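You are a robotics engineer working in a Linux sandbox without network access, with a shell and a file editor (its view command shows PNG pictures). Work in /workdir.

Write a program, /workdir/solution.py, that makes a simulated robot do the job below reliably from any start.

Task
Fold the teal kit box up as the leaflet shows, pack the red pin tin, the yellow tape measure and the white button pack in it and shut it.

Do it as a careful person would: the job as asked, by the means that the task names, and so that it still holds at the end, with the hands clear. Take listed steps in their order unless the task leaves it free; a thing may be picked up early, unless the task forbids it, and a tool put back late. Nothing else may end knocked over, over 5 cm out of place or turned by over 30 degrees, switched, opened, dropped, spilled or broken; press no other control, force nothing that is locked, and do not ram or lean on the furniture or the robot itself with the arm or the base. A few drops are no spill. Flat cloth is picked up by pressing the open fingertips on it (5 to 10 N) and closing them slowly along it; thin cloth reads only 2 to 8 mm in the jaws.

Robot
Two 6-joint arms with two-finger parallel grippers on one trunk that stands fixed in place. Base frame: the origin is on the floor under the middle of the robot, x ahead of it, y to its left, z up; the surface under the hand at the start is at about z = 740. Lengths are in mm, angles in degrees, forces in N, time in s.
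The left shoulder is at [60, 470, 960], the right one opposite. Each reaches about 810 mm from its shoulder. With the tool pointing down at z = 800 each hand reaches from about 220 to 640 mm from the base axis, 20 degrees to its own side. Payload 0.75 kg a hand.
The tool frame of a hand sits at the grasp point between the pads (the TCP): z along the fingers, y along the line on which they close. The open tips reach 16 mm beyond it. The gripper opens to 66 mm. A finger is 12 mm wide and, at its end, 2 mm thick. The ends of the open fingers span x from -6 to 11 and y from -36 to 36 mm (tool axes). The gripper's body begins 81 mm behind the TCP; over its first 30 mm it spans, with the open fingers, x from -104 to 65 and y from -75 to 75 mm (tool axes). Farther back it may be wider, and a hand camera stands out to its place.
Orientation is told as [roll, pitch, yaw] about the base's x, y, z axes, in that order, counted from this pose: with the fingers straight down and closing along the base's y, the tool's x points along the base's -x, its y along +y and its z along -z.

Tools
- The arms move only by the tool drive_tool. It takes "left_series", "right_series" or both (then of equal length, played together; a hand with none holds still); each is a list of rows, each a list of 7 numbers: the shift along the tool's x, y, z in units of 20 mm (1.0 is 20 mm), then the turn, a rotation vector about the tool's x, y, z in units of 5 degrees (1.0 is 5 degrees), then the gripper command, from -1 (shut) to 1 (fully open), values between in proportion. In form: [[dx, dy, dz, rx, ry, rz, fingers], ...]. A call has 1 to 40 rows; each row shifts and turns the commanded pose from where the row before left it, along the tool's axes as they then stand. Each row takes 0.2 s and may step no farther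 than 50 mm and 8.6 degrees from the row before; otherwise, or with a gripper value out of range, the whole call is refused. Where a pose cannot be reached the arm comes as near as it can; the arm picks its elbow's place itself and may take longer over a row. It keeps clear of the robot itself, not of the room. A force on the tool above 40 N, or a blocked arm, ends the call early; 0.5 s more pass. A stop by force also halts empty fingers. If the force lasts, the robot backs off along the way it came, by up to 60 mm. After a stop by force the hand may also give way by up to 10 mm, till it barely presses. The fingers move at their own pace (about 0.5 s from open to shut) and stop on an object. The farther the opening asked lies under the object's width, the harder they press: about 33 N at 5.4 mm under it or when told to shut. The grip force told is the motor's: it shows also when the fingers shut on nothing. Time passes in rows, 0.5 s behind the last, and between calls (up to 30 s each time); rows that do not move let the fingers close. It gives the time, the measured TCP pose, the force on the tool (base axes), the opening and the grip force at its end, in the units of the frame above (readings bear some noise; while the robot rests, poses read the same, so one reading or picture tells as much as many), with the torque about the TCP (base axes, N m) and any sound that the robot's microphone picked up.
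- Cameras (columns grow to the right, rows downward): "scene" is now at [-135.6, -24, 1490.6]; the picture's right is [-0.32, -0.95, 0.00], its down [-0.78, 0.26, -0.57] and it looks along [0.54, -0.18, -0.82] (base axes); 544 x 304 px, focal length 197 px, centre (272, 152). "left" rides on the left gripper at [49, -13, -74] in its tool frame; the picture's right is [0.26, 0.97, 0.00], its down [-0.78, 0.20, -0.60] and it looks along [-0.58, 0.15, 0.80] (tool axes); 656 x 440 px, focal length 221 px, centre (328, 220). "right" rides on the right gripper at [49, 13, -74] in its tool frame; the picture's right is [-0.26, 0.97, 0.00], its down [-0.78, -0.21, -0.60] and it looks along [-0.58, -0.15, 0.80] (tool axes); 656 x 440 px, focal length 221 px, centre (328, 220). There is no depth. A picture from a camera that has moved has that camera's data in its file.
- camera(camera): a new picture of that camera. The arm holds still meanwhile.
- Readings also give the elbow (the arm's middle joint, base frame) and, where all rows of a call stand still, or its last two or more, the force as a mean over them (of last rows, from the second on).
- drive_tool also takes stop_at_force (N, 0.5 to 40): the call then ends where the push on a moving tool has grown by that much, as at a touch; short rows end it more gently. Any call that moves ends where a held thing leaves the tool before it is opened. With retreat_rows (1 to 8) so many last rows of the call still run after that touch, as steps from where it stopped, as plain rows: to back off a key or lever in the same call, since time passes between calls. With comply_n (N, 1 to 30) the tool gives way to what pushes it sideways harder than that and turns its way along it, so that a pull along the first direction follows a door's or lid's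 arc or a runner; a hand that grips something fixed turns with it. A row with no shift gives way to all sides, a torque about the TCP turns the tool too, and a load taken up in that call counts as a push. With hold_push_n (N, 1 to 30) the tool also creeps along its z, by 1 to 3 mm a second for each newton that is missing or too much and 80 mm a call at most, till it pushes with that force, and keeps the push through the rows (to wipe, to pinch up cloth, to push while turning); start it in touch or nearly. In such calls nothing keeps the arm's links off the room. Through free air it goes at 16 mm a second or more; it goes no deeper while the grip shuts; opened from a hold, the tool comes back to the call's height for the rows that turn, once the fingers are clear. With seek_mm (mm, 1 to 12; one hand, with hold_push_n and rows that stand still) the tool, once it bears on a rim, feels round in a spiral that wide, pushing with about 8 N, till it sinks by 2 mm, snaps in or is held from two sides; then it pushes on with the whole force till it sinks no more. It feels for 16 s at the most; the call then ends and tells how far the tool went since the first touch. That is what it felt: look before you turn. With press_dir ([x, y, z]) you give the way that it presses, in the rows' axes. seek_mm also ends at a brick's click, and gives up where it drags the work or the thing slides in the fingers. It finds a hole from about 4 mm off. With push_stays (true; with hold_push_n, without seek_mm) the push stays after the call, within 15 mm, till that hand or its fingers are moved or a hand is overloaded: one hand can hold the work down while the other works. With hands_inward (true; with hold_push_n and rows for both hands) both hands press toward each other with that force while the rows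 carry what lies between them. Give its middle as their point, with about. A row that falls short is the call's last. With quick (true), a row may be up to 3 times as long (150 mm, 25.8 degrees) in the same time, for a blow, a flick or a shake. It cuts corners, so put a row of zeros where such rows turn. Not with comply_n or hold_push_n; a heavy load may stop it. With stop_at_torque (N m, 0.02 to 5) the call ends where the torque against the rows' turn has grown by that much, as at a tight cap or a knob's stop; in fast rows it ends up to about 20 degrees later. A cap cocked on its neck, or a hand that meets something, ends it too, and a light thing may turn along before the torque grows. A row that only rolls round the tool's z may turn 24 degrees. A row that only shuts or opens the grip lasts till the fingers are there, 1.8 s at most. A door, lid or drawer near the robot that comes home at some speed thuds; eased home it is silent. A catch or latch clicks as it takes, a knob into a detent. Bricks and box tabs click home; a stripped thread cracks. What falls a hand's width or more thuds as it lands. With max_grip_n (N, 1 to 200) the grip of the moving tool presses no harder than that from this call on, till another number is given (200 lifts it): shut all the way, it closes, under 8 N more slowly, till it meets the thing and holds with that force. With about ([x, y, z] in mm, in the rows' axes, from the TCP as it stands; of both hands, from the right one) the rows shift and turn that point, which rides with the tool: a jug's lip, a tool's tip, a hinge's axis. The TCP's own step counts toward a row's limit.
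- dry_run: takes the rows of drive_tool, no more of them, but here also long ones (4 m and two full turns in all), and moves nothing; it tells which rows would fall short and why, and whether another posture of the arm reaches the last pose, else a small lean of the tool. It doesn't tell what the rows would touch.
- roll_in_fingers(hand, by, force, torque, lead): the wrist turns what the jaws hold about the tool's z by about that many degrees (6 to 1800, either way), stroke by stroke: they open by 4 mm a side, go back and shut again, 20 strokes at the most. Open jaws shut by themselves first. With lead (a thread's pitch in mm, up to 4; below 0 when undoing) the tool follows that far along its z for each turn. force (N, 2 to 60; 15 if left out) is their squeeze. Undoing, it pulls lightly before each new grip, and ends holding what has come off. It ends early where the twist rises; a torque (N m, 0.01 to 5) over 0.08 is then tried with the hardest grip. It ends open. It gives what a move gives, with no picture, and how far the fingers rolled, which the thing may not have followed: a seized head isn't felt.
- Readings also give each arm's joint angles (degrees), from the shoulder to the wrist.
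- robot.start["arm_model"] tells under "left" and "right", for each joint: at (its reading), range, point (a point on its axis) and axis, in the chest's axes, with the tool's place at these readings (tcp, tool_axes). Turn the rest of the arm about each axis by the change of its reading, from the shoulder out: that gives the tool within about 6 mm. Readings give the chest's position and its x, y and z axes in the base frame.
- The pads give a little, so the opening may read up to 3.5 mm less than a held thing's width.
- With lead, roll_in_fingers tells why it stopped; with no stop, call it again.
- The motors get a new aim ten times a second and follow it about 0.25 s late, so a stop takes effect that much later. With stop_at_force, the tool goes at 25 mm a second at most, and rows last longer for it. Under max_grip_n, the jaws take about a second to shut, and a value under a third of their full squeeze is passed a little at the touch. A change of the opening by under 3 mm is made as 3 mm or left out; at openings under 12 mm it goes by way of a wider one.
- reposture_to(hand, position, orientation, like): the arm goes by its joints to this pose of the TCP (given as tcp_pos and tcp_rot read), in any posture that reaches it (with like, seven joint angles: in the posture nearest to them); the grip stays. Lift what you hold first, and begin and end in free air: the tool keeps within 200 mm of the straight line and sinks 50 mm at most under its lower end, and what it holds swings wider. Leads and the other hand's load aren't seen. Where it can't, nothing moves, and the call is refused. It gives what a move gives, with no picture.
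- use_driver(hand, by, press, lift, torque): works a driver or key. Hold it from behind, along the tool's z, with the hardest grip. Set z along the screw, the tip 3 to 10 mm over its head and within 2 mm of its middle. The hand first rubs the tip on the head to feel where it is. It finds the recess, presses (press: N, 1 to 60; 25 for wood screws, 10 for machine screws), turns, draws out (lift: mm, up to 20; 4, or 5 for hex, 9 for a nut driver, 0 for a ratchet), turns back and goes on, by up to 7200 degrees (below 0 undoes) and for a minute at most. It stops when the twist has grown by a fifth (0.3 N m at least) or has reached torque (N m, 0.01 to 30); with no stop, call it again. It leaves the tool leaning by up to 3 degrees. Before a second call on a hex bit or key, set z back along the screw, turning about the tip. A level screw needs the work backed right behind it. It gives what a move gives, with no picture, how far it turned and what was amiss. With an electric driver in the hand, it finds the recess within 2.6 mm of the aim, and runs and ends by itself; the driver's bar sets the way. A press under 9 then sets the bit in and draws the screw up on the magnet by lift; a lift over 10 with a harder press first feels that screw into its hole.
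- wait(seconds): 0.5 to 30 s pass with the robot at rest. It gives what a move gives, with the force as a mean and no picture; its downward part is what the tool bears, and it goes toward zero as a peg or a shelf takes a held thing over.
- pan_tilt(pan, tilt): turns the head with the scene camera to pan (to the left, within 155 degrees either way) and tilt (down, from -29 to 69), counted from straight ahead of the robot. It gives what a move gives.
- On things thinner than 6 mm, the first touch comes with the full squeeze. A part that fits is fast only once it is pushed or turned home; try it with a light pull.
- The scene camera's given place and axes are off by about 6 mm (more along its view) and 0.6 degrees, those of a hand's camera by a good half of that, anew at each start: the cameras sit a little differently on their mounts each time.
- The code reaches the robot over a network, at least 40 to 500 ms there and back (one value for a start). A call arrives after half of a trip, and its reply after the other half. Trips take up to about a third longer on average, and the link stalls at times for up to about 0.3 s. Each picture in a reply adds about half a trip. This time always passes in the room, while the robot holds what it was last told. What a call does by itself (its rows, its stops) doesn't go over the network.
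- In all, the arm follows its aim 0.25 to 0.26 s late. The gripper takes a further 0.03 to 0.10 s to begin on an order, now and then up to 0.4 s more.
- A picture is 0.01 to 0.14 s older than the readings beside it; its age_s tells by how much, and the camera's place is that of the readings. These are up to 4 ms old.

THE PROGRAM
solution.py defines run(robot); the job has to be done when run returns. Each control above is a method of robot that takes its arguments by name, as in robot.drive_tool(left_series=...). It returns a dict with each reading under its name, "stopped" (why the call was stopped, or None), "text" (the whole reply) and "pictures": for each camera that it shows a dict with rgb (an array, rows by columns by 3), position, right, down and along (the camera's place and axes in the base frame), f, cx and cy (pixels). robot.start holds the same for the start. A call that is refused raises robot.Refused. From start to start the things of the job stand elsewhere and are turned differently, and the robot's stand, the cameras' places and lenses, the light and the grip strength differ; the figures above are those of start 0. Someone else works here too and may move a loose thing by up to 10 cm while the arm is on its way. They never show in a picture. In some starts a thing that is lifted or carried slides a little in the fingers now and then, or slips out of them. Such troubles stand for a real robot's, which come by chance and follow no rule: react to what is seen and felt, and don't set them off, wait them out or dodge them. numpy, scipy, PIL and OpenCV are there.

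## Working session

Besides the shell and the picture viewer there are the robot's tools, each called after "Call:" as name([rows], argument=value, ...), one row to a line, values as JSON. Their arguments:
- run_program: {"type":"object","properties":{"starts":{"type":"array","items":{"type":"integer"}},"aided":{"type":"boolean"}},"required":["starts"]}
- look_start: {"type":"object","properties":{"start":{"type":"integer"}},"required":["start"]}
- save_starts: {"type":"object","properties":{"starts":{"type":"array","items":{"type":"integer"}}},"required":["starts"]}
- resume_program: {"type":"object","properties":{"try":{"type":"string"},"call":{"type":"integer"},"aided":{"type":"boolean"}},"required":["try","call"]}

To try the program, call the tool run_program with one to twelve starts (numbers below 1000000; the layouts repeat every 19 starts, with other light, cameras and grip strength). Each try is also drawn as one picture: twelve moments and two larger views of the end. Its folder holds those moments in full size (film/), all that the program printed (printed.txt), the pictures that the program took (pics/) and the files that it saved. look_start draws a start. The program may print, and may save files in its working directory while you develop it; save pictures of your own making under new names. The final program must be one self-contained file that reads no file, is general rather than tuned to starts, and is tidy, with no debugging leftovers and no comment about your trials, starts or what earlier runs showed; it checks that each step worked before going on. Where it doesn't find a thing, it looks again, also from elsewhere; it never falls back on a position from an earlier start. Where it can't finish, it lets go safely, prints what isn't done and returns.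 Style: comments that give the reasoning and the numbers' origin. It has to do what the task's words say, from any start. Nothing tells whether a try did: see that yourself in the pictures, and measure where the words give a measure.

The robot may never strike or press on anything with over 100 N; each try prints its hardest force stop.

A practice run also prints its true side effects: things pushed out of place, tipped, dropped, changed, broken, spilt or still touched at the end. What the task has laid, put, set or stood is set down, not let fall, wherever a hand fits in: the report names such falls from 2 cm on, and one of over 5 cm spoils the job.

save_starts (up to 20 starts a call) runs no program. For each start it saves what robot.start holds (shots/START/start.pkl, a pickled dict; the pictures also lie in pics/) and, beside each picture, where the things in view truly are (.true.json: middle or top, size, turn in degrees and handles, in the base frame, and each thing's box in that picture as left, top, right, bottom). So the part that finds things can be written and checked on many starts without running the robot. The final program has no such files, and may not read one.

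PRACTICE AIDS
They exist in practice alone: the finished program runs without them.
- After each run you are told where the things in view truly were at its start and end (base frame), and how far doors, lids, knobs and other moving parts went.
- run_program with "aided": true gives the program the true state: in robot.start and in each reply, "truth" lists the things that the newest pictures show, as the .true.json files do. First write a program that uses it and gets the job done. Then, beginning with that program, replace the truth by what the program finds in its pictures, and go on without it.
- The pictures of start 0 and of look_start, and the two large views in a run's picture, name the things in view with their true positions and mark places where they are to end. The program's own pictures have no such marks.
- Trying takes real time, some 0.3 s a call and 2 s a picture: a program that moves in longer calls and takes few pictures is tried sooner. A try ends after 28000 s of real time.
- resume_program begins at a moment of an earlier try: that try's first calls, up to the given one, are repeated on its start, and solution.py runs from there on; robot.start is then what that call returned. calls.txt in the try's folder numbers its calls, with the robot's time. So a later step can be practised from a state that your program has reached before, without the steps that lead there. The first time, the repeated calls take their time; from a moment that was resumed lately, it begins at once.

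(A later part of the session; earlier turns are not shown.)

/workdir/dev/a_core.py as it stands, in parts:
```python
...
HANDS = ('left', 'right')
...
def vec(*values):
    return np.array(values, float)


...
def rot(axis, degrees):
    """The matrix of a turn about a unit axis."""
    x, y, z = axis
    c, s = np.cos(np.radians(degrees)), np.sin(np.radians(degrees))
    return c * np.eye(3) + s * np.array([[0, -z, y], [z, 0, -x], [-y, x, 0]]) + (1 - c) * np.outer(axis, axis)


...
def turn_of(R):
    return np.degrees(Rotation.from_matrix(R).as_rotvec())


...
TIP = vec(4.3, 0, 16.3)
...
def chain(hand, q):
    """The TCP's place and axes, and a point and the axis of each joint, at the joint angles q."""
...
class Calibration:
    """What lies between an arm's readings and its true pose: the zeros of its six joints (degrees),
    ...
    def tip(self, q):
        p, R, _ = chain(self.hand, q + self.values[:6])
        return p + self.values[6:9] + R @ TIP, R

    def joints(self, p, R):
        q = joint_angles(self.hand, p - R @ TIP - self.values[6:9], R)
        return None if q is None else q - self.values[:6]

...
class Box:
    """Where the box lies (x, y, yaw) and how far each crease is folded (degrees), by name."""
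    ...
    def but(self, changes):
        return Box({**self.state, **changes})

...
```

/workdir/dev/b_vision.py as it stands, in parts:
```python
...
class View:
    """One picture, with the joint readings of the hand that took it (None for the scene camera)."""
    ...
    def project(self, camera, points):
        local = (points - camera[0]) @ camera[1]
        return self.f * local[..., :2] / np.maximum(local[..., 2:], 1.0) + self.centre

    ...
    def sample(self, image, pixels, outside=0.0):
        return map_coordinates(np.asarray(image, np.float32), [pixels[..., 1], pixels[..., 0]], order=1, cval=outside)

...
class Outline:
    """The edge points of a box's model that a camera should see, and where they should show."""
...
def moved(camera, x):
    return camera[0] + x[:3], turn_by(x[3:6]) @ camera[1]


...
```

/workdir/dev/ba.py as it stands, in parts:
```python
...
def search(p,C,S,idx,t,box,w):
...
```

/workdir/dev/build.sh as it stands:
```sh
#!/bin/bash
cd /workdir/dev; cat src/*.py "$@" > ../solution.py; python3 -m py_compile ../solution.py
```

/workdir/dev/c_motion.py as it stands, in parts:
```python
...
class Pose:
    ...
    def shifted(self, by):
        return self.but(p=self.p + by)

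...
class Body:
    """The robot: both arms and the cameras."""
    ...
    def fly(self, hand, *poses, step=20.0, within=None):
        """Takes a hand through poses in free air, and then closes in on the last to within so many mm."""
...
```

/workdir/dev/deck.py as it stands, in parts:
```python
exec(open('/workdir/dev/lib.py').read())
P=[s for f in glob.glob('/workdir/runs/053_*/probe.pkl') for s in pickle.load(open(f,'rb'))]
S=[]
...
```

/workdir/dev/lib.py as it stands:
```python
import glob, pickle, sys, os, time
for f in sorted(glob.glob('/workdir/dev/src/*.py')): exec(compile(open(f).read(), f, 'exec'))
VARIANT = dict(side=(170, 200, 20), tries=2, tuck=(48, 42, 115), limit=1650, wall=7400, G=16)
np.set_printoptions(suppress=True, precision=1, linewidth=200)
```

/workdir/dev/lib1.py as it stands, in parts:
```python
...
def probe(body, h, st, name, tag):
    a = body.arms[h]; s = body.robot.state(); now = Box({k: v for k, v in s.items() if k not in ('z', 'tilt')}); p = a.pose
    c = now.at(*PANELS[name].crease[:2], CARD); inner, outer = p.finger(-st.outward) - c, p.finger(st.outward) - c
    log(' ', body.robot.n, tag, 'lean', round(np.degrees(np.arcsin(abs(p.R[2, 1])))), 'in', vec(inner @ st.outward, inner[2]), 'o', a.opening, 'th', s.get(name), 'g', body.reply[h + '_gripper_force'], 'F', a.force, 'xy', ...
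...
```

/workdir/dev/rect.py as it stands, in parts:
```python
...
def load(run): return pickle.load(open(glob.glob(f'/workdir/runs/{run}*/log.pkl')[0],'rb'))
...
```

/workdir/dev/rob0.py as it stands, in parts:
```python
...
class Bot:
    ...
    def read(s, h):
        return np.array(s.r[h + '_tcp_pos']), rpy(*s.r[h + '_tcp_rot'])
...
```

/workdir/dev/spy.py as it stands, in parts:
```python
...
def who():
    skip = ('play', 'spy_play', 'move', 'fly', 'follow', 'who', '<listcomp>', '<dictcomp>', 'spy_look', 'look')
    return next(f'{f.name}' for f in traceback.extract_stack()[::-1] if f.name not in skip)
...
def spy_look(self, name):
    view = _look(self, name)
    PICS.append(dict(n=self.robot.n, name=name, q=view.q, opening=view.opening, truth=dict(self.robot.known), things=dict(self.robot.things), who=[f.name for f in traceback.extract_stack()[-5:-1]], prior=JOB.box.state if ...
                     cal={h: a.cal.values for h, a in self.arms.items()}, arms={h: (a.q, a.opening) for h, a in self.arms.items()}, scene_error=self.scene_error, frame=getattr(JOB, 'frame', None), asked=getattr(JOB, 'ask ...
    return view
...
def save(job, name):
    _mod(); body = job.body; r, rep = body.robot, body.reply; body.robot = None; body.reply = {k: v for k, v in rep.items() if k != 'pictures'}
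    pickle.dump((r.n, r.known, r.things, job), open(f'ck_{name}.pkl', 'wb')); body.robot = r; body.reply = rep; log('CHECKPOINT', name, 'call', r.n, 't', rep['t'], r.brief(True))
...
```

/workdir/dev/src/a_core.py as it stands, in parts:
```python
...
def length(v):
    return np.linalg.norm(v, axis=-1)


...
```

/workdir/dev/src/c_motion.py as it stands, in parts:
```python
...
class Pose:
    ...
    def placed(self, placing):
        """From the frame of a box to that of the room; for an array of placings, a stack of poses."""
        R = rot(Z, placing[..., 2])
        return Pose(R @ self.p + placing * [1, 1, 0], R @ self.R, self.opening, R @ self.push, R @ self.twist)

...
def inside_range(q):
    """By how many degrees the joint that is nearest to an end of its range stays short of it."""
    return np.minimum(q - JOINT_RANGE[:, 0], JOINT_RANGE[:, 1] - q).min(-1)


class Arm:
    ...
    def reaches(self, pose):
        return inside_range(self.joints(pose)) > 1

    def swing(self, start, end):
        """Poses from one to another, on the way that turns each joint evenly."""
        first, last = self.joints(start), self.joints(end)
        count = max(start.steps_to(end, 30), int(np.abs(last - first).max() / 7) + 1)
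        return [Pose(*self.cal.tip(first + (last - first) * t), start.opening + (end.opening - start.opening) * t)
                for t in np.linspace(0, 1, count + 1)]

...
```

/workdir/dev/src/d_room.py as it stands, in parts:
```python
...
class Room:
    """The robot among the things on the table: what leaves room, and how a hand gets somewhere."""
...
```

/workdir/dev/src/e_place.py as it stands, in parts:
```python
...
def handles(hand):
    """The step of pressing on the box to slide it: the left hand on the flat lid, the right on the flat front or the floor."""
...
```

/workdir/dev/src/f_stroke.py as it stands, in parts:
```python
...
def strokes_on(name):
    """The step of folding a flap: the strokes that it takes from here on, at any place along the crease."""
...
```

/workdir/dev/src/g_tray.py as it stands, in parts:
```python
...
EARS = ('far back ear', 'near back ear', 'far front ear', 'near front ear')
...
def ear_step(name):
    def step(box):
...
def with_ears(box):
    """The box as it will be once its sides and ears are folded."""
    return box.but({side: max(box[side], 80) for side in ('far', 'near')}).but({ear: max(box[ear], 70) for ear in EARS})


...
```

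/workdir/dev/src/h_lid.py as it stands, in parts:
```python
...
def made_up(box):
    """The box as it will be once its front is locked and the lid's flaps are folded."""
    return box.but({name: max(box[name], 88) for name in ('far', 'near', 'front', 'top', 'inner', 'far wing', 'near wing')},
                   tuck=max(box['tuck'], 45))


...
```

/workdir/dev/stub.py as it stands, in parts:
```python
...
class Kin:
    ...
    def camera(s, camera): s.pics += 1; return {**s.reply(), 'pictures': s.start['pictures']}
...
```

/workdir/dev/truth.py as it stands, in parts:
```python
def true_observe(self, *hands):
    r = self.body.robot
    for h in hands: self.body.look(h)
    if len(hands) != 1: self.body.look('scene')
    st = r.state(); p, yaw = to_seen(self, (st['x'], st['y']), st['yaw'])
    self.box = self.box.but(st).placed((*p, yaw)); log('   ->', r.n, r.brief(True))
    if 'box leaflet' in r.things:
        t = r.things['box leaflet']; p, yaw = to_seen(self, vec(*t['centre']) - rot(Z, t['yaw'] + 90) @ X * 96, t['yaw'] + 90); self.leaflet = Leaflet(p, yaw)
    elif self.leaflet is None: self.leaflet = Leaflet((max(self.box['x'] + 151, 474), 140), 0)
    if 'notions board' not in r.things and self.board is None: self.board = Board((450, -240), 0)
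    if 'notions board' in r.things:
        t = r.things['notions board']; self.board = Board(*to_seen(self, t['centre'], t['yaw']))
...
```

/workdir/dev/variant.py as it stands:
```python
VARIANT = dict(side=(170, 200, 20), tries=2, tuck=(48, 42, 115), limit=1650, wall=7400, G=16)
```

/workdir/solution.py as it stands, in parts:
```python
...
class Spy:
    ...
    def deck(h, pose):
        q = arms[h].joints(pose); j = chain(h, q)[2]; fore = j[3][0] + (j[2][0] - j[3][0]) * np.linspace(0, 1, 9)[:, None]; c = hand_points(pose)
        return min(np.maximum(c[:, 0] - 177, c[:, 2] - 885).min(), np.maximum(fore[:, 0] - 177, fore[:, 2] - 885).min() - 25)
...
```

```bash
cd /workdir/dev; cat > deck3.py <<'E'
exec(open('/workdir/dev/lib.py').read())
rows=[]
for f in glob.glob('/workdir/runs/052_*/pics.pkl'):
    for p in pickle.load(open(f,'rb')):
        q,o=p['arms']['right']; t,R,j=chain('right',q)
        if q[0]>58: rows.append((int(f.split('start')[1][:2]),*q,*t,*j[3][0],*j[2][0]))
rows=np.unique((np.array(rows)/3).round()*3,axis=0); rows=rows[np.argsort(rows[:,-3])]
print(rows[:14].astype(int))
D=pickle.load(open('/tmp/deck.pkl','rb')); r=np.load('/tmp/deck.npy')
out=[]
for d,x in zip(D,r):
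    if d[4][0]>62 and d[0]=='right': out.append((*d[4],*d[1],x[1],x[2],*x[7:13]))
out=np.array(out); print(out[np.argsort(out[:,9])].round().astype(int)[::2])
E
python3 deck3.py
```

```text
[[  33   66   24  105  -12   18  -87  291    0  861  234  -99 1023  135 -312 1212]
 [  48   75   51   60  -18   45   36  279  126  828  213   57 1002  135 -213 1107]
 [  48   60   21  111   -3   15  -99  312  -36  864  252 -135 1029  138 -333 1221]
 [  36   69   33   84  -12   27  -81  291   75  861  234  -21 1026  138 -267 1173]
 [  48   72   39   75  -12   33  -78  285  114  861  225   15 1026  138 -243 1149]
 [  36   60   21  111   -3   15  -99  309  -36  855  252 -132 1020  141 -327 1218]
 [  39   63   27   93   21   30   54  276   42  882  261  -66 1050  144 -300 1200]
 [  33   57   21  108    3   42  -21  282 -105  828  270 -132 1026  147 -330 1215]
 [  36   60   21   90    0   69  -15  291  -93  912  291  -90 1110  147 -330 1218]
 [  48   60   21   90    0   69  -15  291  -93  909  294  -90 1110  147 -330 1218]
 [  39   69   42   72   -9   33  -84  306  114  861  249   15 1026  150 -243 1143]
 [  33   66   36   84    0   30    3  291   69  837  255  -24 1011  150 -261 1164]
 [  36   66   33   93    0   30  -12  291   15  819  255  -57 1002  150 -279 1179]
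 [  33   60   27   81    0   75  -15  291  -57  912  288  -54 1113  150 -303 1200]]
[[  69   33  113  144   22  -68  201   58  802  -43    1  193 -115  931  135 -271 1180]
 [  76   40   86  -12   54   85  209  -11  761  -42    1  179   -4  975  119 -239 1152]
 [  65   29  124  134   25  -61  200   -7  780  -41    1  202 -167  926  144 -290 1193]
 [  76   29  106  -26   42   84  225  -74  772  -40    1  162  -75  979  109 -278 1193]
 [  72   54   70   68   26    7  181  192  782  -39    1  223   31  919  146 -205 1087]
 [  76   43   93  -72   22  101  273   71  758  -38    0  171  -26  922  121 -228 1137]
 [  74   26  105   63   23    4  132   69  855  -32    4  172  -73 1012  110 -294 1205]
 [  71   43   91  153   16 -161  243  150  813  -30    0  209  -31  926  140 -234 1137]
 [  68   26  116  118   20  -46  195   38  832  -28    1  201 -129  970  130 -301 1205]
 [  67   27  118  -32   11   43  254  -63  757  -26    0  200 -136  953  134 -294 1199]
 [  68   28  114  -21   16   23  254  -56  760  -25    0  204 -121  960  134 -291 1197]
 [  64   26  115   13   18  -16  243  -56  772  -25    0  222 -133  973  139 -305 1205]
 [  63   22  121   12   14  -24  245  -79  775  -24    0  217 -157  974  136 -318 1214]
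 [  73   46   92  -88   15  100  287   81  746  -24    0  195  -33  905  136 -225 1127]
 [  66   34  107  122   23 -141  228   73  814  -23    0  228 -101  943  150 -273 1176]
 [  68   33   98   16   24  -28  237   27  783  -23    0  226  -64  979  141 -272 1178]
 [  71   31   97   -3   54   54  205  -62  784  -23    1  203  -51  999  127 -274 1185]
 [  66   30  110   10   16  -18  246  -27  765  -23    0  220 -110  963  141 -287 1192]
 [  70   39   95   -2   14   -4  251   61  766  -22    0  211  -43  951  138 -249 1156]
 [  72   19  112   -6   25    0  211  -29  827  -22    4  176 -107 1026  107 -322 1223]
 [  67   36   96    9   31  -11  241    6  763  -21    0  234  -57  970  147 -264 1169]
 [  63   28  117   87   13 -101  241  -17  781  -20    0  230 -144  955  148 -300 1198]
 [  65   29  116  -17   13   20  264  -68  750  -20    0  218 -134  950  144 -292 1194]
 [  63   40  104   95   29  -40  209   50  764  -19    1  251 -102  911  169 -260 1153]
 [  65   35  106   17   15  -16  256  -13  743  -17    0  234  -99  941  153 -271 1173]
 [  65   35  107    4   14   -6  263  -23  736  -16    0  230 -101  935  153 -269 1171]
 [  66   42   87   33   34  -58  226   59  761  -16    0  254  -33  954  159 -246 1143]
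 [  63   35  112  130   14 -141  261   15  761  -13    0  233 -127  922  159 -274 1173]
 [  65   35  106   13   14  -27  262  -10  744  -12    0  233  -98  940  153 -270 1172]
 [  74   25   98    6   45   64  176   -9  829  -12    4  182  -56 1040  112 -295 1206]
 [  66   32   97   47   29  -77  210   58  818  -10    0  237  -63  995  144 -278 1183]
 [  66   41   97   90   13 -100  255   81  766   -9    0  242  -65  925  159 -249 1147]
 [  67   61   54   40   47  -62  218  161  753   -7    0  279   49  927  173 -202 1053]
 [  70   58   62   44   20  -53  250  196  763   -5    0  249   42  914  159 -201 1066]
 [  63   41  102   92   18 -112  248   45  742   -3    0  251  -94  908  169 -255 1148]
 [  63   18  114   34   30  -65  208  -45  829    9    4  227 -138 1023  128 -335 1226]]
```

```bash
cd /workdir/dev; cat > deck2.py <<'E'
exec(open('/workdir/dev/lib.py').read())
D=pickle.load(open('/tmp/deck.pkl','rb'))
P=np.array([d[1] for d in D]); R=np.array([d[2] for d in D]); O=np.array([d[3] for d in D]); Q=np.array([d[4] for d in D])
J=[chain(d[0],d[4])[2] for d in D]; W=np.array([j[3][0] for j in J]); E=np.array([j[2][0] for j in J]); S=np.array([j[0][0] for j in J])
def dist(pts,X0,Z0):
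    b=np.stack([pts[...,0]-X0,pts[...,2]-Z0],-1); return length(np.maximum(b,0))+np.minimum(b.max(-1),0)
t=np.linspace(0,1,12)[:,None]
K=5
def caps(x):
    X0,Z0=x[:2]; s=x[4:].reshape(-1,4); c=np.vstack([s[:,:3],s[:,:3]*[1,-1,1]])
    d=dist(P[:,None]+c@R.transpose(0,2,1),X0,Z0)-np.r_[s[:,3],s[:,3]]
    d=np.minimum(d[:,:K],d[:,K:])
    return np.vstack([d.T,dist(W[:,None]+(E-W)[:,None]*t,X0,Z0).min(1)-x[2],dist(S[:,None]+(E-S)[:,None]*(.3+.7*t),X0,Z0).min(1)-x[3]])
best=None
rng=np.random.default_rng(0)
for trial in range(25):
    x0=np.r_[160,833,50,100, 0,0,-10,30, 0,0,-60,40, 0,45,-120,40, -70,0,-135,35, 40,0,-110,35]
    r=least_squares(lambda x: np.r_[caps(x).min(0),(x-x0)*.03],x0+rng.normal(0,10,len(x0))*(trial>0),loss='soft_l1',f_scale=2,max_nfev=40)
    if best is None or r.cost<best.cost: best=r
x=best.x; print(best.cost,x[:4],x[4:].reshape(-1,4)); c=caps(x); m=c.min(0); print(np.percentile(m,[0,5,25,50,75,95,100]),np.bincount(c.argmin(0)))
for i in np.argsort(-m)[:10]: print(D[i][0][0],round(m[i]),Q[i].round(),P[i].round(),W[i].round(),E[i].round(),round(O[i]))
E
timeout 300 python3 deck2.py
```

```text
1418.6554624549365 [171.4 831.9  65.   83.3] [[  -2.4   31.3  -10.2   14.1]
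 [  -7.8  -32.6  -66.1   34.8]
 [  -5.5   48.4 -104.5   32.6]
 [ -73.    -6.7 -118.9   31.9]
 [  52.3    0.   -97.9   12.2]]
[-9.9 -5.  -1.6 -0.1  1.6  7.  24.1] [132 127 143   1  42   3]
l 24 [-24.  22. 157.  69.  70. -94.] [224. 337. 842.] [218. 540. 917.] [ 212.  537. 1217.] 14
l 18 [  2.  -1. 159.  49.  34. -50.] [210. 373. 785.] [225. 463. 981.] [ 116.  468. 1261.] 52
l 18 [-31.  17. 158.  65.  67. -86.] [231. 365. 838.] [208. 559. 930.] [ 185.  545. 1229.] 14
l 16 [-43.  25. 143.  37.  78. -81.] [205. 437. 835.] [239. 635. 913.] [ 193.  593. 1206.] 14
l 16 [  5.  -0. 159.  15.  18. -13.] [234. 437. 765.] [226. 455. 981.] [ 118.  465. 1260.] 66
l 16 [  9. -21. 158.  -2.  38. -57.] [230. 450. 829.] [ 211.  445. 1044.] [   7.  479. 1261.] 66
l 14 [   1.  -15.  157.   -0.   36. -102.] [231. 471. 813.] [ 224.  467. 1029.] [  39.  470. 1265.] 66
l 13 [   5.  -22.  157.    4.   42. -113.] [227. 449. 832.] [ 215.  457. 1048.] [   4.  475. 1261.] 66
l 12 [ -10.    4.  159.   67.   31. -141.] [255. 402. 777.] [226. 498. 969.] [ 138.  483. 1255.] 26
l 12 [  -4.  -13.  169.   81.   43. -145.] [226. 337. 836.] [173. 477. 993.] [  49.  469. 1266.] 0
```

```bash
cd /workdir/dev; cat > r_probe2.py <<'E'
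def run(robot):
    body = Body(robot); body.fly('left', Room.PARK['left']); body.fly('right', Room.PARK['right'])
    rng = np.random.default_rng(int(time.time() * 1000) % 2 ** 31); flat = Box(dict(x=0, y=0, yaw=0)); out = []
    up = flat.but(far=80, near=80); ears = with_ears(up); made = made_up(ears)
    groups = [(strokes_on('far'), flat), (strokes_on('near'), flat), *[(ear_step(e), up) for e in EARS], (crease_step, ears), (roll_step, ears), (roll_step, ears),
              (back_step, made), (shut_step, made), (handles('right'), flat), (handles('right'), flat), (handles('right'), ears)]
    groups = [[(h, p) for way in step(b) for h, ps in way.poses.items() for p in ps if h == 'right'] for step, b in groups]
    arm = body.arms['right']; t0 = time.time()
    while time.time() - t0 < 100:
        g = groups[rng.integers(len(groups))]; h, pose = g[rng.integers(len(g))]
        pose = pose.placed(vec(rng.uniform(270, 380), 0, rng.uniform(-30, 25)))
        line = [pose.shifted((d - pose.p[1]) * Y) for d in np.arange(-20, 245, 10)]
        line = [p for p in line if inside_range(arm.joints(p)) > 0]
        if len(line) < 12: continue
        high = line[0].shifted(Z * 90)
        if not arm.reaches(high): continue
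        sw = arm.swing(arm.pose, high); path = [sw[i] for i in np.linspace(0, len(sw) - 1, 9).round().astype(int)[1:]] + line
        p0, R0 = arm.command; rows = []
        for P in path:
            p = P.p - P.R @ TIP; rows.append([float(v) for v in (*((p - p0) @ R0 / 20), *(turn_of(R0.T @ P.R) / 5), 2 * min(P.opening, 66) / 66 - 1)]); p0, R0 = p, P.R
        try: text = robot.dry_run(**{h + '_series': rows})['text']
        except Exception as e: text = 'ERR' + repr(e)
        out.append((h, [(P.p, P.R, P.opening) for P in line], text))
    pickle.dump(out, open('probe.pkl', 'wb')); print(len(out))
E
./build.sh spy.py truth.py variant.py r_probe2.py
```

```text
(no output)
```

Call:
run_program(starts=[42,19], aided=true)

```text
start 42: the program crashed; ended at 6 s after 2 calls; force stops 0; side effects: none; picture: runs/054_start42/film.png
truly, at the start (base frame, mm): teal kit box middle [300.0, 7.0, 741.0], turned 25.0 degrees; red pin tin middle [548.0, -260.0, 759.0], turned 88.0 degrees; teal kit box inside top [300.0, 9.0, 743.0], turned 25.0 degrees; yellow tape measure middle [458.0, -253.0, 758.0], turned 65.0 degrees; white button pack middle [369.0, -245.0, 759.0], turned 81.0 degrees; notions board middle [458.0, -253.0, 744.0], turned 85.0 degrees; teal kit box back wall middle [257.0, 99.0, 741.0], turned to -0.0 degrees (shut 90.0, open 0.0); teal kit box inner wall middle [369.0, -137.0, 741.0], turned to -0.0 degrees (shut 90.0, open 0.0); teal kit box right side middle [404.0, 56.0, 741.0], turned to -0.0 degrees (shut 90.0, open 0.0); teal kit box left side middle [197.0, -42.0, 741.0], turned to 0.0 degrees (shut 90.0, open 0.0); teal kit box right back ear middle [360.0, 148.0, 741.0], turned to 0.0 degrees (shut 90.0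, open 0.0); teal kit box left back ear middle [153.0, 50.0, 741.0], turned to 0.0 degrees (shut 90.0, open 0.0); teal kit box front wall middle [344.0, -85.0, 741.0], turned to -0.0 degrees (shut 90.0, open 0.0); teal kit box wall top middle [357.0, -111.0, 741.0], turned to -0.0 degrees (shut 90.0, open 0.0); teal kit box lid middle [215.0, 187.0, 741.0], turned to -0.0 degrees (shut 90.0, open 0.0); teal kit box right front ear middle [448.0, -36.0, 741.0], turned to -0.0 degrees (shut 90.0, open 0.0)
truly, at the end (base frame, mm): teal kit box middle [300.0, 7.0, 741.0], turned 25.0 degrees; red pin tin middle [548.0, -260.0, 759.0], turned 88.0 degrees; teal kit box inside top [300.0, 9.0, 743.0], turned 25.0 degrees; yellow tape measure middle [458.0, -253.0, 758.0], turned 65.0 degrees; white button pack middle [369.0, -245.0, 759.0], turned 81.0 degrees; notions board middle [458.0, -253.0, 744.0], turned 85.0 degrees; teal kit box inner wall middle [369.0, -137.0, 741.0], turned to -0.0 degrees (shut 90.0, open 0.0); teal kit box wall top middle [357.0, -111.0, 741.0], turned to -0.0 degrees (shut 90.0, open 0.0); teal kit box front wall middle [344.0, -85.0, 741.0], turned to -0.0 degrees (shut 90.0, open 0.0); teal kit box left front ear middle [241.0, -135.0, 741.0], turned to -0.0 degrees (shut 90.0, open 0.0); teal kit box right front ear middle [448.0, -36.0, 741.0], turned to -0.0 degrees (shut 90.0, open 0.0); teal kit box right lid wing middle [307.0, 234.0, 741.0], turned to 0.0 degrees (shut 90.0, open 0.0); teal kit box lid flap middle [175.0, 270.0, 741.0], turned to 0.0 degrees (shut 90.0, open 0.0); teal kit box left side middle [197.0, -42.0, 741.0], turned to 0.0 degrees (shut 90.0, open 0.0); teal kit box right side middle [404.0, 56.0, 741.0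], turned to -0.0 degrees (shut 90.0, open 0.0); teal kit box lid middle [215.0, 187.0, 741.0], turned to -0.0 degrees (shut 90.0, open 0.0)
truly, parts that move: teal kit box back wall turns from 90 (shut) to 0 (open) degrees: -0 at the start, -0 to -0 on the way, -0 at the end; teal kit box inner wall turns from 90 (shut) to 0 (open) degrees: -0 at the start, -0 to -0 on the way, -0 at the end; teal kit box right side turns from 90 (shut) to 0 (open) degrees: -0 at the start, -0 to -0 on the way, -0 at the end; teal kit box left side turns from 90 (shut) to 0 (open) degrees: 0 at the start, 0 to 0 on the way, 0 at the end; teal kit box right back ear turns from 90 (shut) to 0 (open) degrees: 0 at the start, 0 to 0 on the way, 0 at the end; teal kit box left back ear turns from 90 (shut) to 0 (open) degrees: 0 at the start, 0 to 0 on the way, 0 at the end; teal kit box front wall turns from 90 (shut) to 0 (open) degrees: -0 at the start, -0 to -0 on the way, -0 at the end; teal kit box wall top turns from 90 (shut) to 0 (open) degrees: -0 at the start, -0 to -0 on the way, -0 at the end
Traceback (most recent call last):
  File "solution.py", line 2006, in run
    body = Body(robot); body.fly('left', Room.PARK['left']); body.fly('right', Room.PARK['right'])
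                        ~~~~~~~~^^^^^^^^^^^^^^^^^^^^^^^^^^^
  File "solution.py", line 722, in fly
    done = self.play({hand: path + path[-1:]}, free=True)
  File "solution.py", line 1924, in spy_play
    log(' ', self.robot.n, who(), *parts, '|', self.robot.brief()); return done
                                               ~~~~~~~~~~~~~~~~^^
Refused: no such method

start 19: the program crashed; ended at 6 s after 2 calls; force stops 0; side effects: none; picture: runs/054_start19/film.png
truly, at the start (base frame, mm): teal kit box middle [278.0, 157.0, 741.0], turned 0.0 degrees; red pin tin middle [386.0, -134.0, 759.0], turned -176.0 degrees; teal kit box inside top [278.0, 159.0, 743.0], turned 0.0 degrees; yellow tape measure middle [388.0, -224.0, 758.0], turned 161.0 degrees; white button pack middle [389.0, -314.0, 759.0], turned 177.0 degrees; notions board middle [388.0, -224.0, 744.0], turned -179.0 degrees; teal kit box front wall middle [278.0, 55.0, 741.0], turned to -0.0 degrees (shut 90.0, open 0.0); teal kit box wall top middle [278.0, 26.0, 741.0], turned to -0.0 degrees (shut 90.0, open 0.0); teal kit box inner wall middle [278.0, -3.0, 741.0], turned to -0.0 degrees (shut 90.0, open 0.0); teal kit box right front ear middle [392.0, 54.0, 741.0], turned to -0.0 degrees (shut 90.0, open 0.0); teal kit box left front ear middle [163.0, 54.0, 741.0], turned to -0.0 degrees (shut 90.0, open 0.0); teal kit box right side middle [392.0, 157.0, 741.0], turned to 0.0 degrees (shut 90.0, open 0.0); teal kit box left side middle [163.0, 157.0, 741.0], turned to 0.0 degrees (shut 90.0, open 0.0); teal kit box back wall middle [278.0, 259.0, 741.0], turned to -0.0 degrees (shut 90.0, open 0.0); box leaflet middle [583.0, 126.0, 873.0], turned -91.0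 degrees; teal kit box right back ear middle [392.0, 259.0, 741.0], turned to 0.0 degrees (shut 90.0, open 0.0)
truly, at the end (base frame, mm): teal kit box middle [278.0, 157.0, 741.0], turned 0.0 degrees; red pin tin middle [386.0, -134.0, 759.0], turned -176.0 degrees; teal kit box inside top [278.0, 159.0, 743.0], turned 0.0 degrees; yellow tape measure middle [388.0, -224.0, 758.0], turned 161.0 degrees; white button pack middle [389.0, -314.0, 759.0], turned 177.0 degrees; teal kit box lid flap middle [277.0, 449.0, 741.0], turned to 0.0 degrees (shut 90.0, open 0.0); notions board middle [388.0, -224.0, 744.0], turned -179.0 degrees; teal kit box right lid wing middle [382.0, 359.0, 741.0], turned to 0.0 degrees (shut 90.0, open 0.0); teal kit box lid middle [278.0, 356.0, 741.0], turned to 0.0 degrees (shut 90.0, open 0.0); teal kit box left lid wing middle [174.0, 359.0, 741.0], turned to 0.0 degrees (shut 90.0, open 0.0); teal kit box inner wall middle [278.0, -3.0, 741.0], turned to -0.0 degrees (shut 90.0, open 0.0); teal kit box back wall middle [278.0, 259.0, 741.0], turned to -0.0 degrees (shut 90.0, open 0.0); teal kit box right back ear middle [392.0, 259.0, 741.0], turned to 0.0 degrees (shut 90.0, open 0.0); teal kit box wall top middle [278.0, 26.0, 741.0], turned to -0.0 degrees (shut 90.0, open 0.0); teal kit box right front ear middle [392.0, 54.0, 741.0], turned to -0.0 degrees (shut 90.0, open 0.0); teal kit box front wall middle [278.0, 55.0, 741.0], turned to -0.0 degrees (shut 90.0, open 0.0)
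truly, parts that move: teal kit box front wall turns from 90 (shut) to 0 (open) degrees: -0 at the start, -0 to -0 on the way, -0 at the end; teal kit box wall top turns from 90 (shut) to 0 (open) degrees: -0 at the start, -0 to -0 on the way, -0 at the end; teal kit box inner wall turns from 90 (shut) to 0 (open) degrees: -0 at the start, -0 to -0 on the way, -0 at the end; teal kit box right front ear turns from 90 (shut) to 0 (open) degrees: -0 at the start, -0 to -0 on the way, -0 at the end; teal kit box left front ear turns from 90 (shut) to 0 (open) degrees: -0 at the start, -0 to -0 on the way, -0 at the end; teal kit box right side turns from 90 (shut) to 0 (open) degrees: 0 at the start, 0 to 0 on the way, 0 at the end; teal kit box left side turns from 90 (shut) to 0 (open) degrees: 0 at the start, 0 to 0 on the way, 0 at the end; teal kit box back wall turns from 90 (shut) to 0 (open) degrees: -0 at the start, -0 to -0 on the way, -0 at the end
Traceback (most recent call last):
  File "solution.py", line 2006, in run
    body = Body(robot); body.fly('left', Room.PARK['left']); body.fly('right', Room.PARK['right'])
                        ~~~~~~~~^^^^^^^^^^^^^^^^^^^^^^^^^^^
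  File "solution.py", line 722, in fly
    done = self.play({hand: path + path[-1:]}, free=True)
  File "solution.py", line 1924, in spy_play
    log(' ', self.robot.n, who(), *parts, '|', self.robot.brief()); return done
                                               ~~~~~~~~~~~~~~~~^^
Refused: no such method
```

```bash
cd /workdir/dev; sed -i 's/body = Body(robot);/body = Body(Spy(robot));/' r_probe2.py; ./build.sh spy.py truth.py variant.py r_probe2.py
```

```text
(no output)
```

Call:
run_program(starts=[42], aided=true)

```text
start 42: the program ran to its end; ended at 24 s after 114 calls; force stops 0; side effects: none; picture: runs/055_start42/film.png
truly, at the start (base frame, mm): teal kit box middle [300.0, 7.0, 741.0], turned 25.0 degrees; red pin tin middle [548.0, -260.0, 759.0], turned 88.0 degrees; teal kit box inside top [300.0, 9.0, 743.0], turned 25.0 degrees; yellow tape measure middle [458.0, -253.0, 758.0], turned 65.0 degrees; white button pack middle [369.0, -245.0, 759.0], turned 81.0 degrees; notions board middle [458.0, -253.0, 744.0], turned 85.0 degrees; teal kit box back wall middle [257.0, 99.0, 741.0], turned to -0.0 degrees (shut 90.0, open 0.0); teal kit box inner wall middle [369.0, -137.0, 741.0], turned to -0.0 degrees (shut 90.0, open 0.0); teal kit box right side middle [404.0, 56.0, 741.0], turned to -0.0 degrees (shut 90.0, open 0.0); teal kit box left side middle [197.0, -42.0, 741.0], turned to 0.0 degrees (shut 90.0, open 0.0); teal kit box right back ear middle [360.0, 148.0, 741.0], turned to 0.0 degrees (shut 90.0, open 0.0); teal kit box left back ear middle [153.0, 50.0, 741.0], turned to 0.0 degrees (shut 90.0, open 0.0); teal kit box front wall middle [344.0, -85.0, 741.0], turned to -0.0 degrees (shut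 90.0, open 0.0); teal kit box wall top middle [357.0, -111.0, 741.0], turned to -0.0 degrees (shut 90.0, open 0.0); teal kit box lid middle [215.0, 187.0, 741.0], turned to -0.0 degrees (shut 90.0, open 0.0); teal kit box right front ear middle [448.0, -36.0, 741.0], turned to -0.0 degrees (shut 90.0, open 0.0)
truly, at the end (base frame, mm): teal kit box middle [300.0, 7.0, 741.0], turned 25.0 degrees; red pin tin middle [548.0, -260.0, 759.0], turned 88.0 degrees; teal kit box inside top [300.0, 9.0, 743.0], turned 25.0 degrees; yellow tape measure middle [458.0, -253.0, 758.0], turned 65.0 degrees; white button pack middle [369.0, -245.0, 759.0], turned 81.0 degrees; notions board middle [458.0, -253.0, 744.0], turned 85.0 degrees; teal kit box inner wall middle [369.0, -137.0, 741.0], turned to -0.0 degrees (shut 90.0, open 0.0); teal kit box left front ear middle [241.0, -135.0, 741.0], turned to -0.0 degrees (shut 90.0, open 0.0); teal kit box wall top middle [357.0, -111.0, 741.0], turned to -0.0 degrees (shut 90.0, open 0.0); teal kit box front wall middle [344.0, -85.0, 741.0], turned to -0.0 degrees (shut 90.0, open 0.0); teal kit box right lid wing middle [307.0, 234.0, 741.0], turned to 0.0 degrees (shut 90.0, open 0.0); teal kit box lid flap middle [175.0, 270.0, 741.0], turned to 0.0 degrees (shut 90.0, open 0.0); teal kit box left side middle [197.0, -42.0, 741.0], turned to 0.0 degrees (shut 90.0, open 0.0); teal kit box right front ear middle [448.0, -36.0, 741.0], turned to -0.0 degrees (shut 90.0, open 0.0); teal kit box lid middle [215.0, 187.0, 741.0], turned to -0.0 degrees (shut 90.0, open 0.0)
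truly, parts that move: teal kit box back wall turns from 90 (shut) to 0 (open) degrees: -0 at the start, -0 to -0 on the way, -0 at the end; teal kit box inner wall turns from 90 (shut) to 0 (open) degrees: -0 at the start, -0 to -0 on the way, -0 at the end; teal kit box right side turns from 90 (shut) to 0 (open) degrees: -0 at the start, -0 to -0 on the way, -0 at the end; teal kit box left side turns from 90 (shut) to 0 (open) degrees: 0 at the start, 0 to 0 on the way, 0 at the end; teal kit box right back ear turns from 90 (shut) to 0 (open) degrees: 0 at the start, 0 to 0 on the way, 0 at the end; teal kit box left back ear turns from 90 (shut) to 0 (open) degrees: 0 at the start, 0 to 0 on the way, 0 at the end; teal kit box front wall turns from 90 (shut) to 0 (open) degrees: -0 at the start, -0 to -0 on the way, -0 at the end; teal kit box wall top turns from 90 (shut) to 0 (open) degrees: -0 at the start, -0 to -0 on the way, -0 at the end
112
```

```bash
cd /workdir/dev; cat > deck4.py <<'E'
exec(open('/workdir/dev/lib.py').read())
P=[s for f in glob.glob('/workdir/runs/055_*/probe.pkl') for s in pickle.load(open(f,'rb'))]
from collections import Counter
C=Counter(); rows=[]
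s=np.array([[-2.4,31.3,-10.2,14.1],[-7.8,32.6,-66.1,34.8],[-5.5,48.4,-104.5,32.6],[-73,6.7,-118.9,31.9],[52.3,0,-97.9,12.2]]); s=np.vstack([s,s*[1,-1,1,1]])
def dist(pts,X0=171.4,Z0=832):
    b=np.stack([pts[...,0]-X0,pts[...,2]-Z0],-1); return length(np.maximum(b,0))+np.minimum(b.max(-1),0)
for h,line,text in P:
    m=re.search(r'\(row (\d+): ([^;]*);\s*short by ([\d.]+) mm',text); C[m.group(2) if m else text[:30]]+=1
    ok = m is None
    if m and ('body' not in m.group(2) or int(m.group(1))<=9): continue
    p,R,o=line[-1 if ok else int(m.group(1))-9]; q=Calibration(h).joints(p,R); j=chain(h,q)[2]; W,E=j[3][0],j[2][0]
    rows.append((ok,(dist(p+s[:,:3]@R.T)-s[:,3]).min(),dist(W+(E-W)*np.linspace(0,1,12)[:,None]).min()-65,*q,*p,*W,*E))
print(C); rows=np.array(rows); b=rows[rows[:,0]==0]; print(b[b[:,1:3].min(1)>8].round().astype(int)[:30]); g=rows[rows[:,0]==1]; print(g[np.argsort(g[:,-3]+g[:,-1]*.5)][:12].round().astype(int))
E
python3 deck4.py
```

```text
Counter({'every row is in reach': 101, "the arm would meet the robot's body": 7, 'joint 6 at its end (1 is at the shoulder)': 2, "the arm can't take that pose from this posture": 1, 'joint 4 at its end (1 is at the shoulder)': 1})
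[]
[[   1    6   14   78   68   43  -38   39   60  291  190  746  185   96  910  125 -177 1018]
 [   1    1   50   76   68   37  -14   52   33  267  170  745  207  101  941  135 -179 1019]
 [   1    2   48   76   66   40  -18   53   42  268  160  745  200   99  941  132 -180 1026]
 [   1   31  151   79   59   33  -11   57  111  222  210  865  172  107 1048  115 -187 1062]
 [   1    5  123   74   66   26    8   62  -19  221  200  820  222  106 1014  141 -183 1027]
 [   1    7  141   75   64   27   -3   89  163  224  110  821  213  105 1037  136 -185 1040]
 [   1   54   80   72   69   32   -3   34   94  298  240  802  248   96  955  155 -184 1011]
 [   1    9   26   73   65   50   22   14   65  259  240  768  231   72  901  149 -186 1030]
 [   1   31   74   70   70   34    0   48    0  295  180  745  261   88  938  162 -186 1009]
 [   1   49  119   75   59   42   -2   35   92  251  240  859  212   92 1011  135 -193 1065]
 [   1   16   67   72   66   41   -2   47    5  279  170  745  245   86  941  154 -187 1027]
 [   1    9   83   70   68   36   14   53  -31  253  180  755  262   86  949  162 -188 1020]]
```

```bash
cd /workdir/runs; grep -n "^ *17[3-6]\b" 052_start42/calls.txt | cut -c1-400; sed -n '182,200p' 052_start42/log.txt | sed 's/  */ /g' | cut -c1-170; cd ../dev; python3 - <<'E'
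exec(open('/workdir/dev/lib.py').read())
s=np.array([[-2.4,31.3,-10.2,14.1],[-7.8,32.6,-66.1,34.8],[-5.5,48.4,-104.5,32.6],[-73,6.7,-118.9,31.9],[52.3,0,-97.9,12.2]]); s=np.vstack([s,s*[1,-1,1,1]])
def dist(pts,X0=171.4,Z0=832):
    b=np.stack([pts[...,0]-X0,pts[...,2]-Z0],-1); return length(np.maximum(b,0))+np.minimum(b.max(-1),0)
q=vec(69.9,58.4,62.9,-11.5,17.3,14.3); p,R=Calibration('right').tip(q); j=chain('right',q)[2]; W,E=j[3][0],j[2][0]
print(dist(p+s[:,:3]@R.T)-s[:,3], dist(W+(E-W)*np.linspace(0,1,12)[:,None])-65, dist(W+(p-W)*np.linspace(0,1,12)[:,None]))
P=[s for f in glob.glob('/workdir/runs/055_*/probe.pkl') for s in pickle.load(open(f,'rb'))]
out=[]
for h,line,text in P:
    m=re.search(r'\(row (\d+): ([^;]*);\s*short by ([\d.]+) mm',text)
    for i,(a,b,o) in enumerate(line):
        qq=Calibration(h).joints(a,b); out.append((length((qq-q)*[3,3,3,.5,1,.5]),bool(m) and i+9>=int(m.group(1)),*qq))
out=np.array(out); print(out[np.argsort(out[:,0])][:8].round())
E
```

```text
173:173 366.2 s drive_tool
174:174 367.1 s drive_tool
175:175 367.9 s drive_tool
176:176 368.8 s drive_tool
 174 go r [ -2 -144 7] e[0. 0. 0.] F[ 6 3 11] o0 g26 | 
 ! 175 ["right hand out of reach, approached as far as the arm can: row 1 (row 1: the arm would meet the robot's body; short by 15.0 mm and 1.0 degrees)"]
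 175 go r [ -2 -144 7] e[0. 0. 0.] F[ 5 7 10] o0 g26 | 
 ! 176 ["right hand out of reach, approached as far as the arm can: row 1 (row 1: the arm would meet the robot's body; short by 6.0 mm and 1.0 degrees)"]
 176 go r [ -2 -144 7] e[0. 0. 0.] F[ 6 7 11] o0 g26 | 
 ! 177 ["right hand out of reach, approached as far as the arm can: row 1 (row 1: the arm would meet the robot's body; short by 16.0 mm and 1.0 degrees)"]
 177 go r [ -2 -144 7] e[0. 0. 0.] F[ 6 6 10] o0 g26 | 
 ! 178 ["right hand out of reach, approached as far as the arm can: row 1 (row 1: the arm would meet the robot's body; short by 6.0 mm and 1.0 degrees)"]
 178 go r [ -3 -144 7] e[0. 0. 0.] F[ 6 6 10] o0 g26 | 
 ! 179 ["right hand out of reach, approached as far as the arm can: row 1 (row 1: the arm would meet the robot's body; short by 15.0 mm and 1.0 degrees)"]
 179 go r [ -3 -144 7] e[0. 0. 0.] F[ 6 7 10] o0 g25 | 
Traceback (most recent call last):
 File "solution.py", line 1994, in stages
 getattr(job, name)(); save(job, name)
 ~~~~~~~~~~~~~~~~~~^^
 File "solution.py", line 1859, in fold_sides
 self.fold('near', 80, 76, *VARIANT['side'], [ear_step(EARS[0])])
 ~~~~~~~~~^^^^^^^^^^^^^^^^^^^^^^^^^^^^^^^^^^^^^^^^^^^^^^^^^^^^^^^
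 File "solution.py", line 1286, in fold
[ 90.6  54.5  30.8  97.1  79.1 147.4 113.7 118.6 108.3  79.1] [ 43.8  49.6  57.3  66.5  77.   88.5 100.9 113.8 127.3 141.2 155.3 169.5] [108.8 102.8  99.   97.7  98.9 102.6 108.  113.4 118.9 124.4 129.8 135.3]
[[ 18.   0.  68.  59.  61.   7.  18. -10.]
 [ 20.   0.  65.  56.  62.  -5.  27.   8.]
 [ 20.   0.  67.  58.  65.   9.  16. -12.]
 [ 21.   0.  65.  58.  64.   5.  16.  -7.]
 [ 22.   0.  65.  60.  60.   4.  18.  -5.]
 [ 22.   0.  68.  56.  62.   1.  34.  -3.]
 [ 22.   0.  70.  56.  62.  -2.  37.   3.]
 [ 23.   1.  72.  53.  62.   4.   8.  -5.]]
```

```bash
cd /workdir/dev; python3 - <<'E'
exec(open('/workdir/dev/lib.py').read())
rows=[]
for i in range(19):
    d=pickle.load(open(f'../shots/{i}/start.pkl','rb')); v=View('scene',d['pictures']['scene']); xs=[]
    for y in range(-300,301,30):
        x=np.arange(60,260,1.); b=v.sample(v.rgb[...,0]*0+v.bright,v.project(v.given,np.c_[x,x*0+y,x*0+833]),np.nan); g=b[4:]-b[:-4]
        if np.nanmax(g,initial=0)>25: xs.append(x[np.nanargmax(g)]+2)
    c=v.given[0]; m=np.median(xs) if xs else np.nan; rows.append((*c,m,len(xs),np.median(abs(np.array(xs)-m)) if xs else 0, 100*(m-c[0])/(c[2]-833)))
print(np.array(rows).round())
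E
```

```text
[[-136.  -24. 1491.  186.   20.    1.   49.]
 [-105. -494. 1381.  184.   20.    1.   53.]
 [  62.  234. 2051.  251.   21.    1.   16.]
 [ 141.  210. 1723.  182.   17.    0.    5.]
 [-126.  -18. 1500.  181.   21.    1.   46.]
 [ 107.  426. 1787.  221.   21.    1.   12.]
 [-151.   15. 1475.  171.   21.    2.   50.]
 [-158.  251. 2037.  175.   18.    0.   28.]
 [ 106.  106. 1812.  171.   20.    1.    7.]
 [  -6. -773. 1261.  175.   21.    2.   42.]
 [-139.   12. 1484.  183.   21.    1.   49.]
 [ -55.   70. 2033.  244.   21.    1.   25.]
 [ -95.  -68. 2016.  204.   21.    1.   25.]
 [ -80. -498. 1338.  169.   19.    3.   49.]
 [  68.   18. 1719.  185.   12.    0.   13.]
 [-130.   26. 2064.  176.   15.    0.   25.]
 [   9.   90. 1764.  180.   21.    0.   18.]
 [-136.   13. 1488.  176.   20.    2.   48.]
 [-131.  -26. 1498.  184.   16.    1.   47.]]
```

```bash
cd /workdir/dev; cat > deck2.py <<'E'
exec(open('/workdir/dev/lib.py').read())
D=[d for d in pickle.load(open('/tmp/deck.pkl','rb')) if d[4][2]<140]
P=np.array([d[1] for d in D]); R=np.array([d[2] for d in D]); O=np.array([d[3] for d in D]); Q=np.array([d[4] for d in D])
J=[chain(d[0],d[4])[2] for d in D]; W=np.array([j[3][0] for j in J]); E=np.array([j[2][0] for j in J]); S=np.array([j[0][0] for j in J])
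def dist(pts,X0,Z0):
    b=np.stack([pts[...,0]-X0,pts[...,2]-Z0],-1); return length(np.maximum(b,0))+np.minimum(b.max(-1),0)
t=np.linspace(0,1,12)[:,None]
K=6
def caps(x):
    X0,Z0=178,833; s=x[3:].reshape(-1,4); c=np.tile(s[:,:3],(len(P),1,1)); c[:,0,1]+=x[1]/10*O/2; c[:,1,1]+=x[2]/10*O/2; c=np.concatenate([c,c*[1,-1,1]],1)
    d=dist(P[:,None]+c@R.transpose(0,2,1),X0,Z0)-np.r_[s[:,3],s[:,3]]
    d=np.minimum(d[:,:K],d[:,K:])
    return np.vstack([d.T,dist(W[:,None]+(E-W)[:,None]*t,X0,Z0).min(1)-x[0]])
best=None
rng=np.random.default_rng(0)
for trial in range(30):
    x0=np.r_[60,5,5, 0,15,-8,10, -5,20,-66,30, -5,48,-104,28, -73,0,-119,30, 52,0,-98,12, 0,0,-170,45]
    r=least_squares(lambda x: np.r_[caps(x).min(0),(x-x0)*.03],x0+rng.normal(0,7,len(x0))*(trial>0),loss='soft_l1',f_scale=2,max_nfev=40)
    if best is None or r.cost<best.cost: best=r
x=best.x; print(len(D),best.cost,x[:3],x[3:].reshape(-1,4)); c=caps(x); m=c.min(0); print(np.percentile(m,[0,5,25,50,75,95,100]),np.bincount(c.argmin(0)))
E
timeout 300 python3 deck2.py
```

```text
282 503.70905963924577 [65.1  0.3  0.6] [[  -3.9   31.7  -10.3    7. ]
 [   7.5   46.5  -65.1   11.9]
 [  -6.    52.2 -104.2   22.6]
 [ -68.4    2.1 -103.    41.9]
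 [  49.4   -8.9 -103.     7.1]
 [   3.5    1.  -170.    33.1]]
[-7.6 -3.3 -1.4 -0.1  1.5  3.8 11. ] [96 73 81  8 23  0  1]
```

```bash
cd /workdir/dev; cat > data.py <<'E'
exec(open('/workdir/dev/lib.py').read())
import json
from PIL import Image
def load(start, run='052'):
    d=glob.glob(f'/workdir/runs/{run}_start{start}')[0]; P=pickle.load(open(d+'/pics.pkl','rb'))
    for p in P: p['file']=f"{d}/pics/{p['n']:03d}_{p['name']}.png"
    return P
def view_of(p):
    j=json.load(open(p['file'][:-4]+'.json')); j['rgb']=np.array(Image.open(p['file']).convert('RGB'))
    return View(p['name'],j,p['q'],p['opening'])
def camera_of(p,view):
    return Calibration(p['name'],p['cal'][p['name']]).camera(p['q']) if p['name'] in HANDS else moved(view.given,p['scene_error'])
def seen(p,xy,yaw):
    true,s=p['frame']; d=s[2]-true[2]
    return (rot(Z,d)@(vec(xy[0],xy[1],0)-true*[1,1,0])+s*[1,1,0])[:2],yaw+d
def true_box(p):
    st={k:v for k,v in p['truth'].items() if k not in('z','tilt')}; xy,yaw=seen(p,(st['x'],st['y']),st['yaw']); return Box(st).placed((*xy,yaw))
def draw(view,camera,box,im=None,col=(255,255,0),s=1):
    im=np.ascontiguousarray(cv2.resize(view.rgb,None,fx=s,fy=s,interpolation=cv2.INTER_CUBIC).clip(0,255).astype(np.uint8)) if im is None else im
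    for at in Outline(view,camera,box).at[::2]: cv2.circle(im,tuple(np.round((at+.5)*s-.5).astype(int).tolist()),0,col,-1)
    return im
def sheet(ims,cols,name='m',w=None):
    H=max(i.shape[0] for i in ims); W=max(i.shape[1] for i in ims)
    if w: ims=[cv2.resize(i,None,fx=min(w/i.shape[1],w*.67/i.shape[0]),fy=min(w/i.shape[1],w*.67/i.shape[0]),interpolation=cv2.INTER_AREA) for i in ims]; H=max(i.shape[0] for i in ims); W=max(i.shape[1] for i in ims)
    ims=[np.pad(i,((0,H-i.shape[0]),(0,W-i.shape[1]),(0,0))) for i in ims]; ims+=[ims[0]*0]*(-len(ims)%cols)
    Image.fromarray(np.vstack([np.hstack(ims[r:r+cols]) for r in range(0,len(ims),cols)])).save(f'/workdir/v/{name}.png')
def label(im,t): cv2.putText(im,t,(3,16),0,.55,(255,80,80),2); return im
E
python3 - <<'E'
exec(open('/workdir/dev/data.py').read())
for s in (31,32,33,34,35,36,37,39,40,42,47,48):
    P=load(s); print(s,len(P),end=' | ')
P=load(47); print(); print(json.load(open(P[20]['file'][:-4]+'.json')).keys())
last=None; out=[]
for p in P:
    k=[w for w in p['who'] if w not in('true_observe','g','spy_look')][-1]
    if k!=last: out.append(f"\n{k}:"); last=k
    out.append(f"{p['n']}{p['name'][0]}")
print(' '.join(out).replace('\n','; '))
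E
```

```text
31 147 | 32 138 | 33 196 | 34 127 | 35 145 | 36 170 | 37 183 | 39 76 | 40 145 | 42 69 | 47 165 | 48 132 | Traceback (most recent call last):
  File "<stdin>", line 4, in <module>
FileNotFoundError: [Errno 2] No such file or directory: '/workdir/runs/052_start47/pics/073_right.json'
```

```bash
cd /workdir/runs; ls 052_start47/pics | wc -l; ls 052_start47/pics | sed -n '1,12p;100,112p' | tr '\n' ' '; for d in 05[12]_*; do echo -n "$(ls $d/pics | grep -c png) "; done; du -sh .; cat 052_start47/pics/$(ls 052_start47/pics | grep json | tail -1) | cut -c1-500
```

```text
336
000_left.json 000_left.png 000_right.json 000_right.png 000_scene.json 000_scene.png 004_left.json 004_left.png 006_left.json 006_left.png 009_left.json 009_left.png 217_scene.png 232_left.json 232_left.png 233_right.json 233_right.png 234_scene.json 234_scene.png 237_left.json 237_left.png 238_right.json 238_right.png 239_scene.json 239_scene.png 17 17 17 17 17 17 17 17 17 17 17 17 150 141 199 130 148 173 186 79 148 72 168 135 926M	.
{"position": [363.5, 82.2, 928.9], "right": [0.894, -0.448, 0.0083], "down": [-0.4111, -0.8124, 0.4136], "along": [-0.1785, -0.3732, -0.9104], "f": 220.6, "cx": 328.0, "cy": 220.0, "age_s": 0.056}
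```

```bash
cd /workdir/runs; ls 052_start47/pics | grep png | sed -n '4,40p' | tr '\n' ' '; python3 - <<'E'
import pickle
P=pickle.load(open('/workdir/runs/052_start47/pics.pkl','rb')); print([(p['n'],p['name'][0]) for p in P[:38]]); print(P[-1]['n'])
E
ls 052_start47/pics | tail -1
```

```text
004_left.png 006_left.png 009_left.png 013_left.png 018_left.png 022_right.png 025_right.png 027_right.png 030_right.png 032_right.png 035_right.png 036_scene.png 037_scene.png 041_left.png 058_left.png 071_left.png 075_left.png 076_right.png 077_scene.png 091_left.png 092_right.png 093_scene.png 096_left.png 099_left.png 111_left.png 113_left.png 127_left.png 130_left.png 131_right.png 132_scene.png 147_left.png 148_right.png 149_scene.png 152_left.png 166_left.png 177_left.png 179_left.png [(3, 'l'), (5, 'l'), (7, 'l'), (10, 'l'), (13, 'l'), (16, 'r'), (18, 'r'), (20, 'r'), (22, 'r'), (24, 'r'), (26, 'r'), (27, 's'), (28, 's'), (31, 'l'), (45, 'l'), (55, 'l'), (58, 'l'), (59, 'r'), (60, 's'), (72, 'l'), (73, 'r'), (74, 's'), (77, 'l'), (79, 'l'), (89, 'l'), (91, 'l'), (103, 'l'), (106, 'l'), (107, 'r'), (108, 's'), (122, 'l'), (123, 'r'), (124, 's'), (127, 'l'), (139, 'l'), (149, 'l'), (151, 'l'), (159, 'l')]
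819
870_right.png
```

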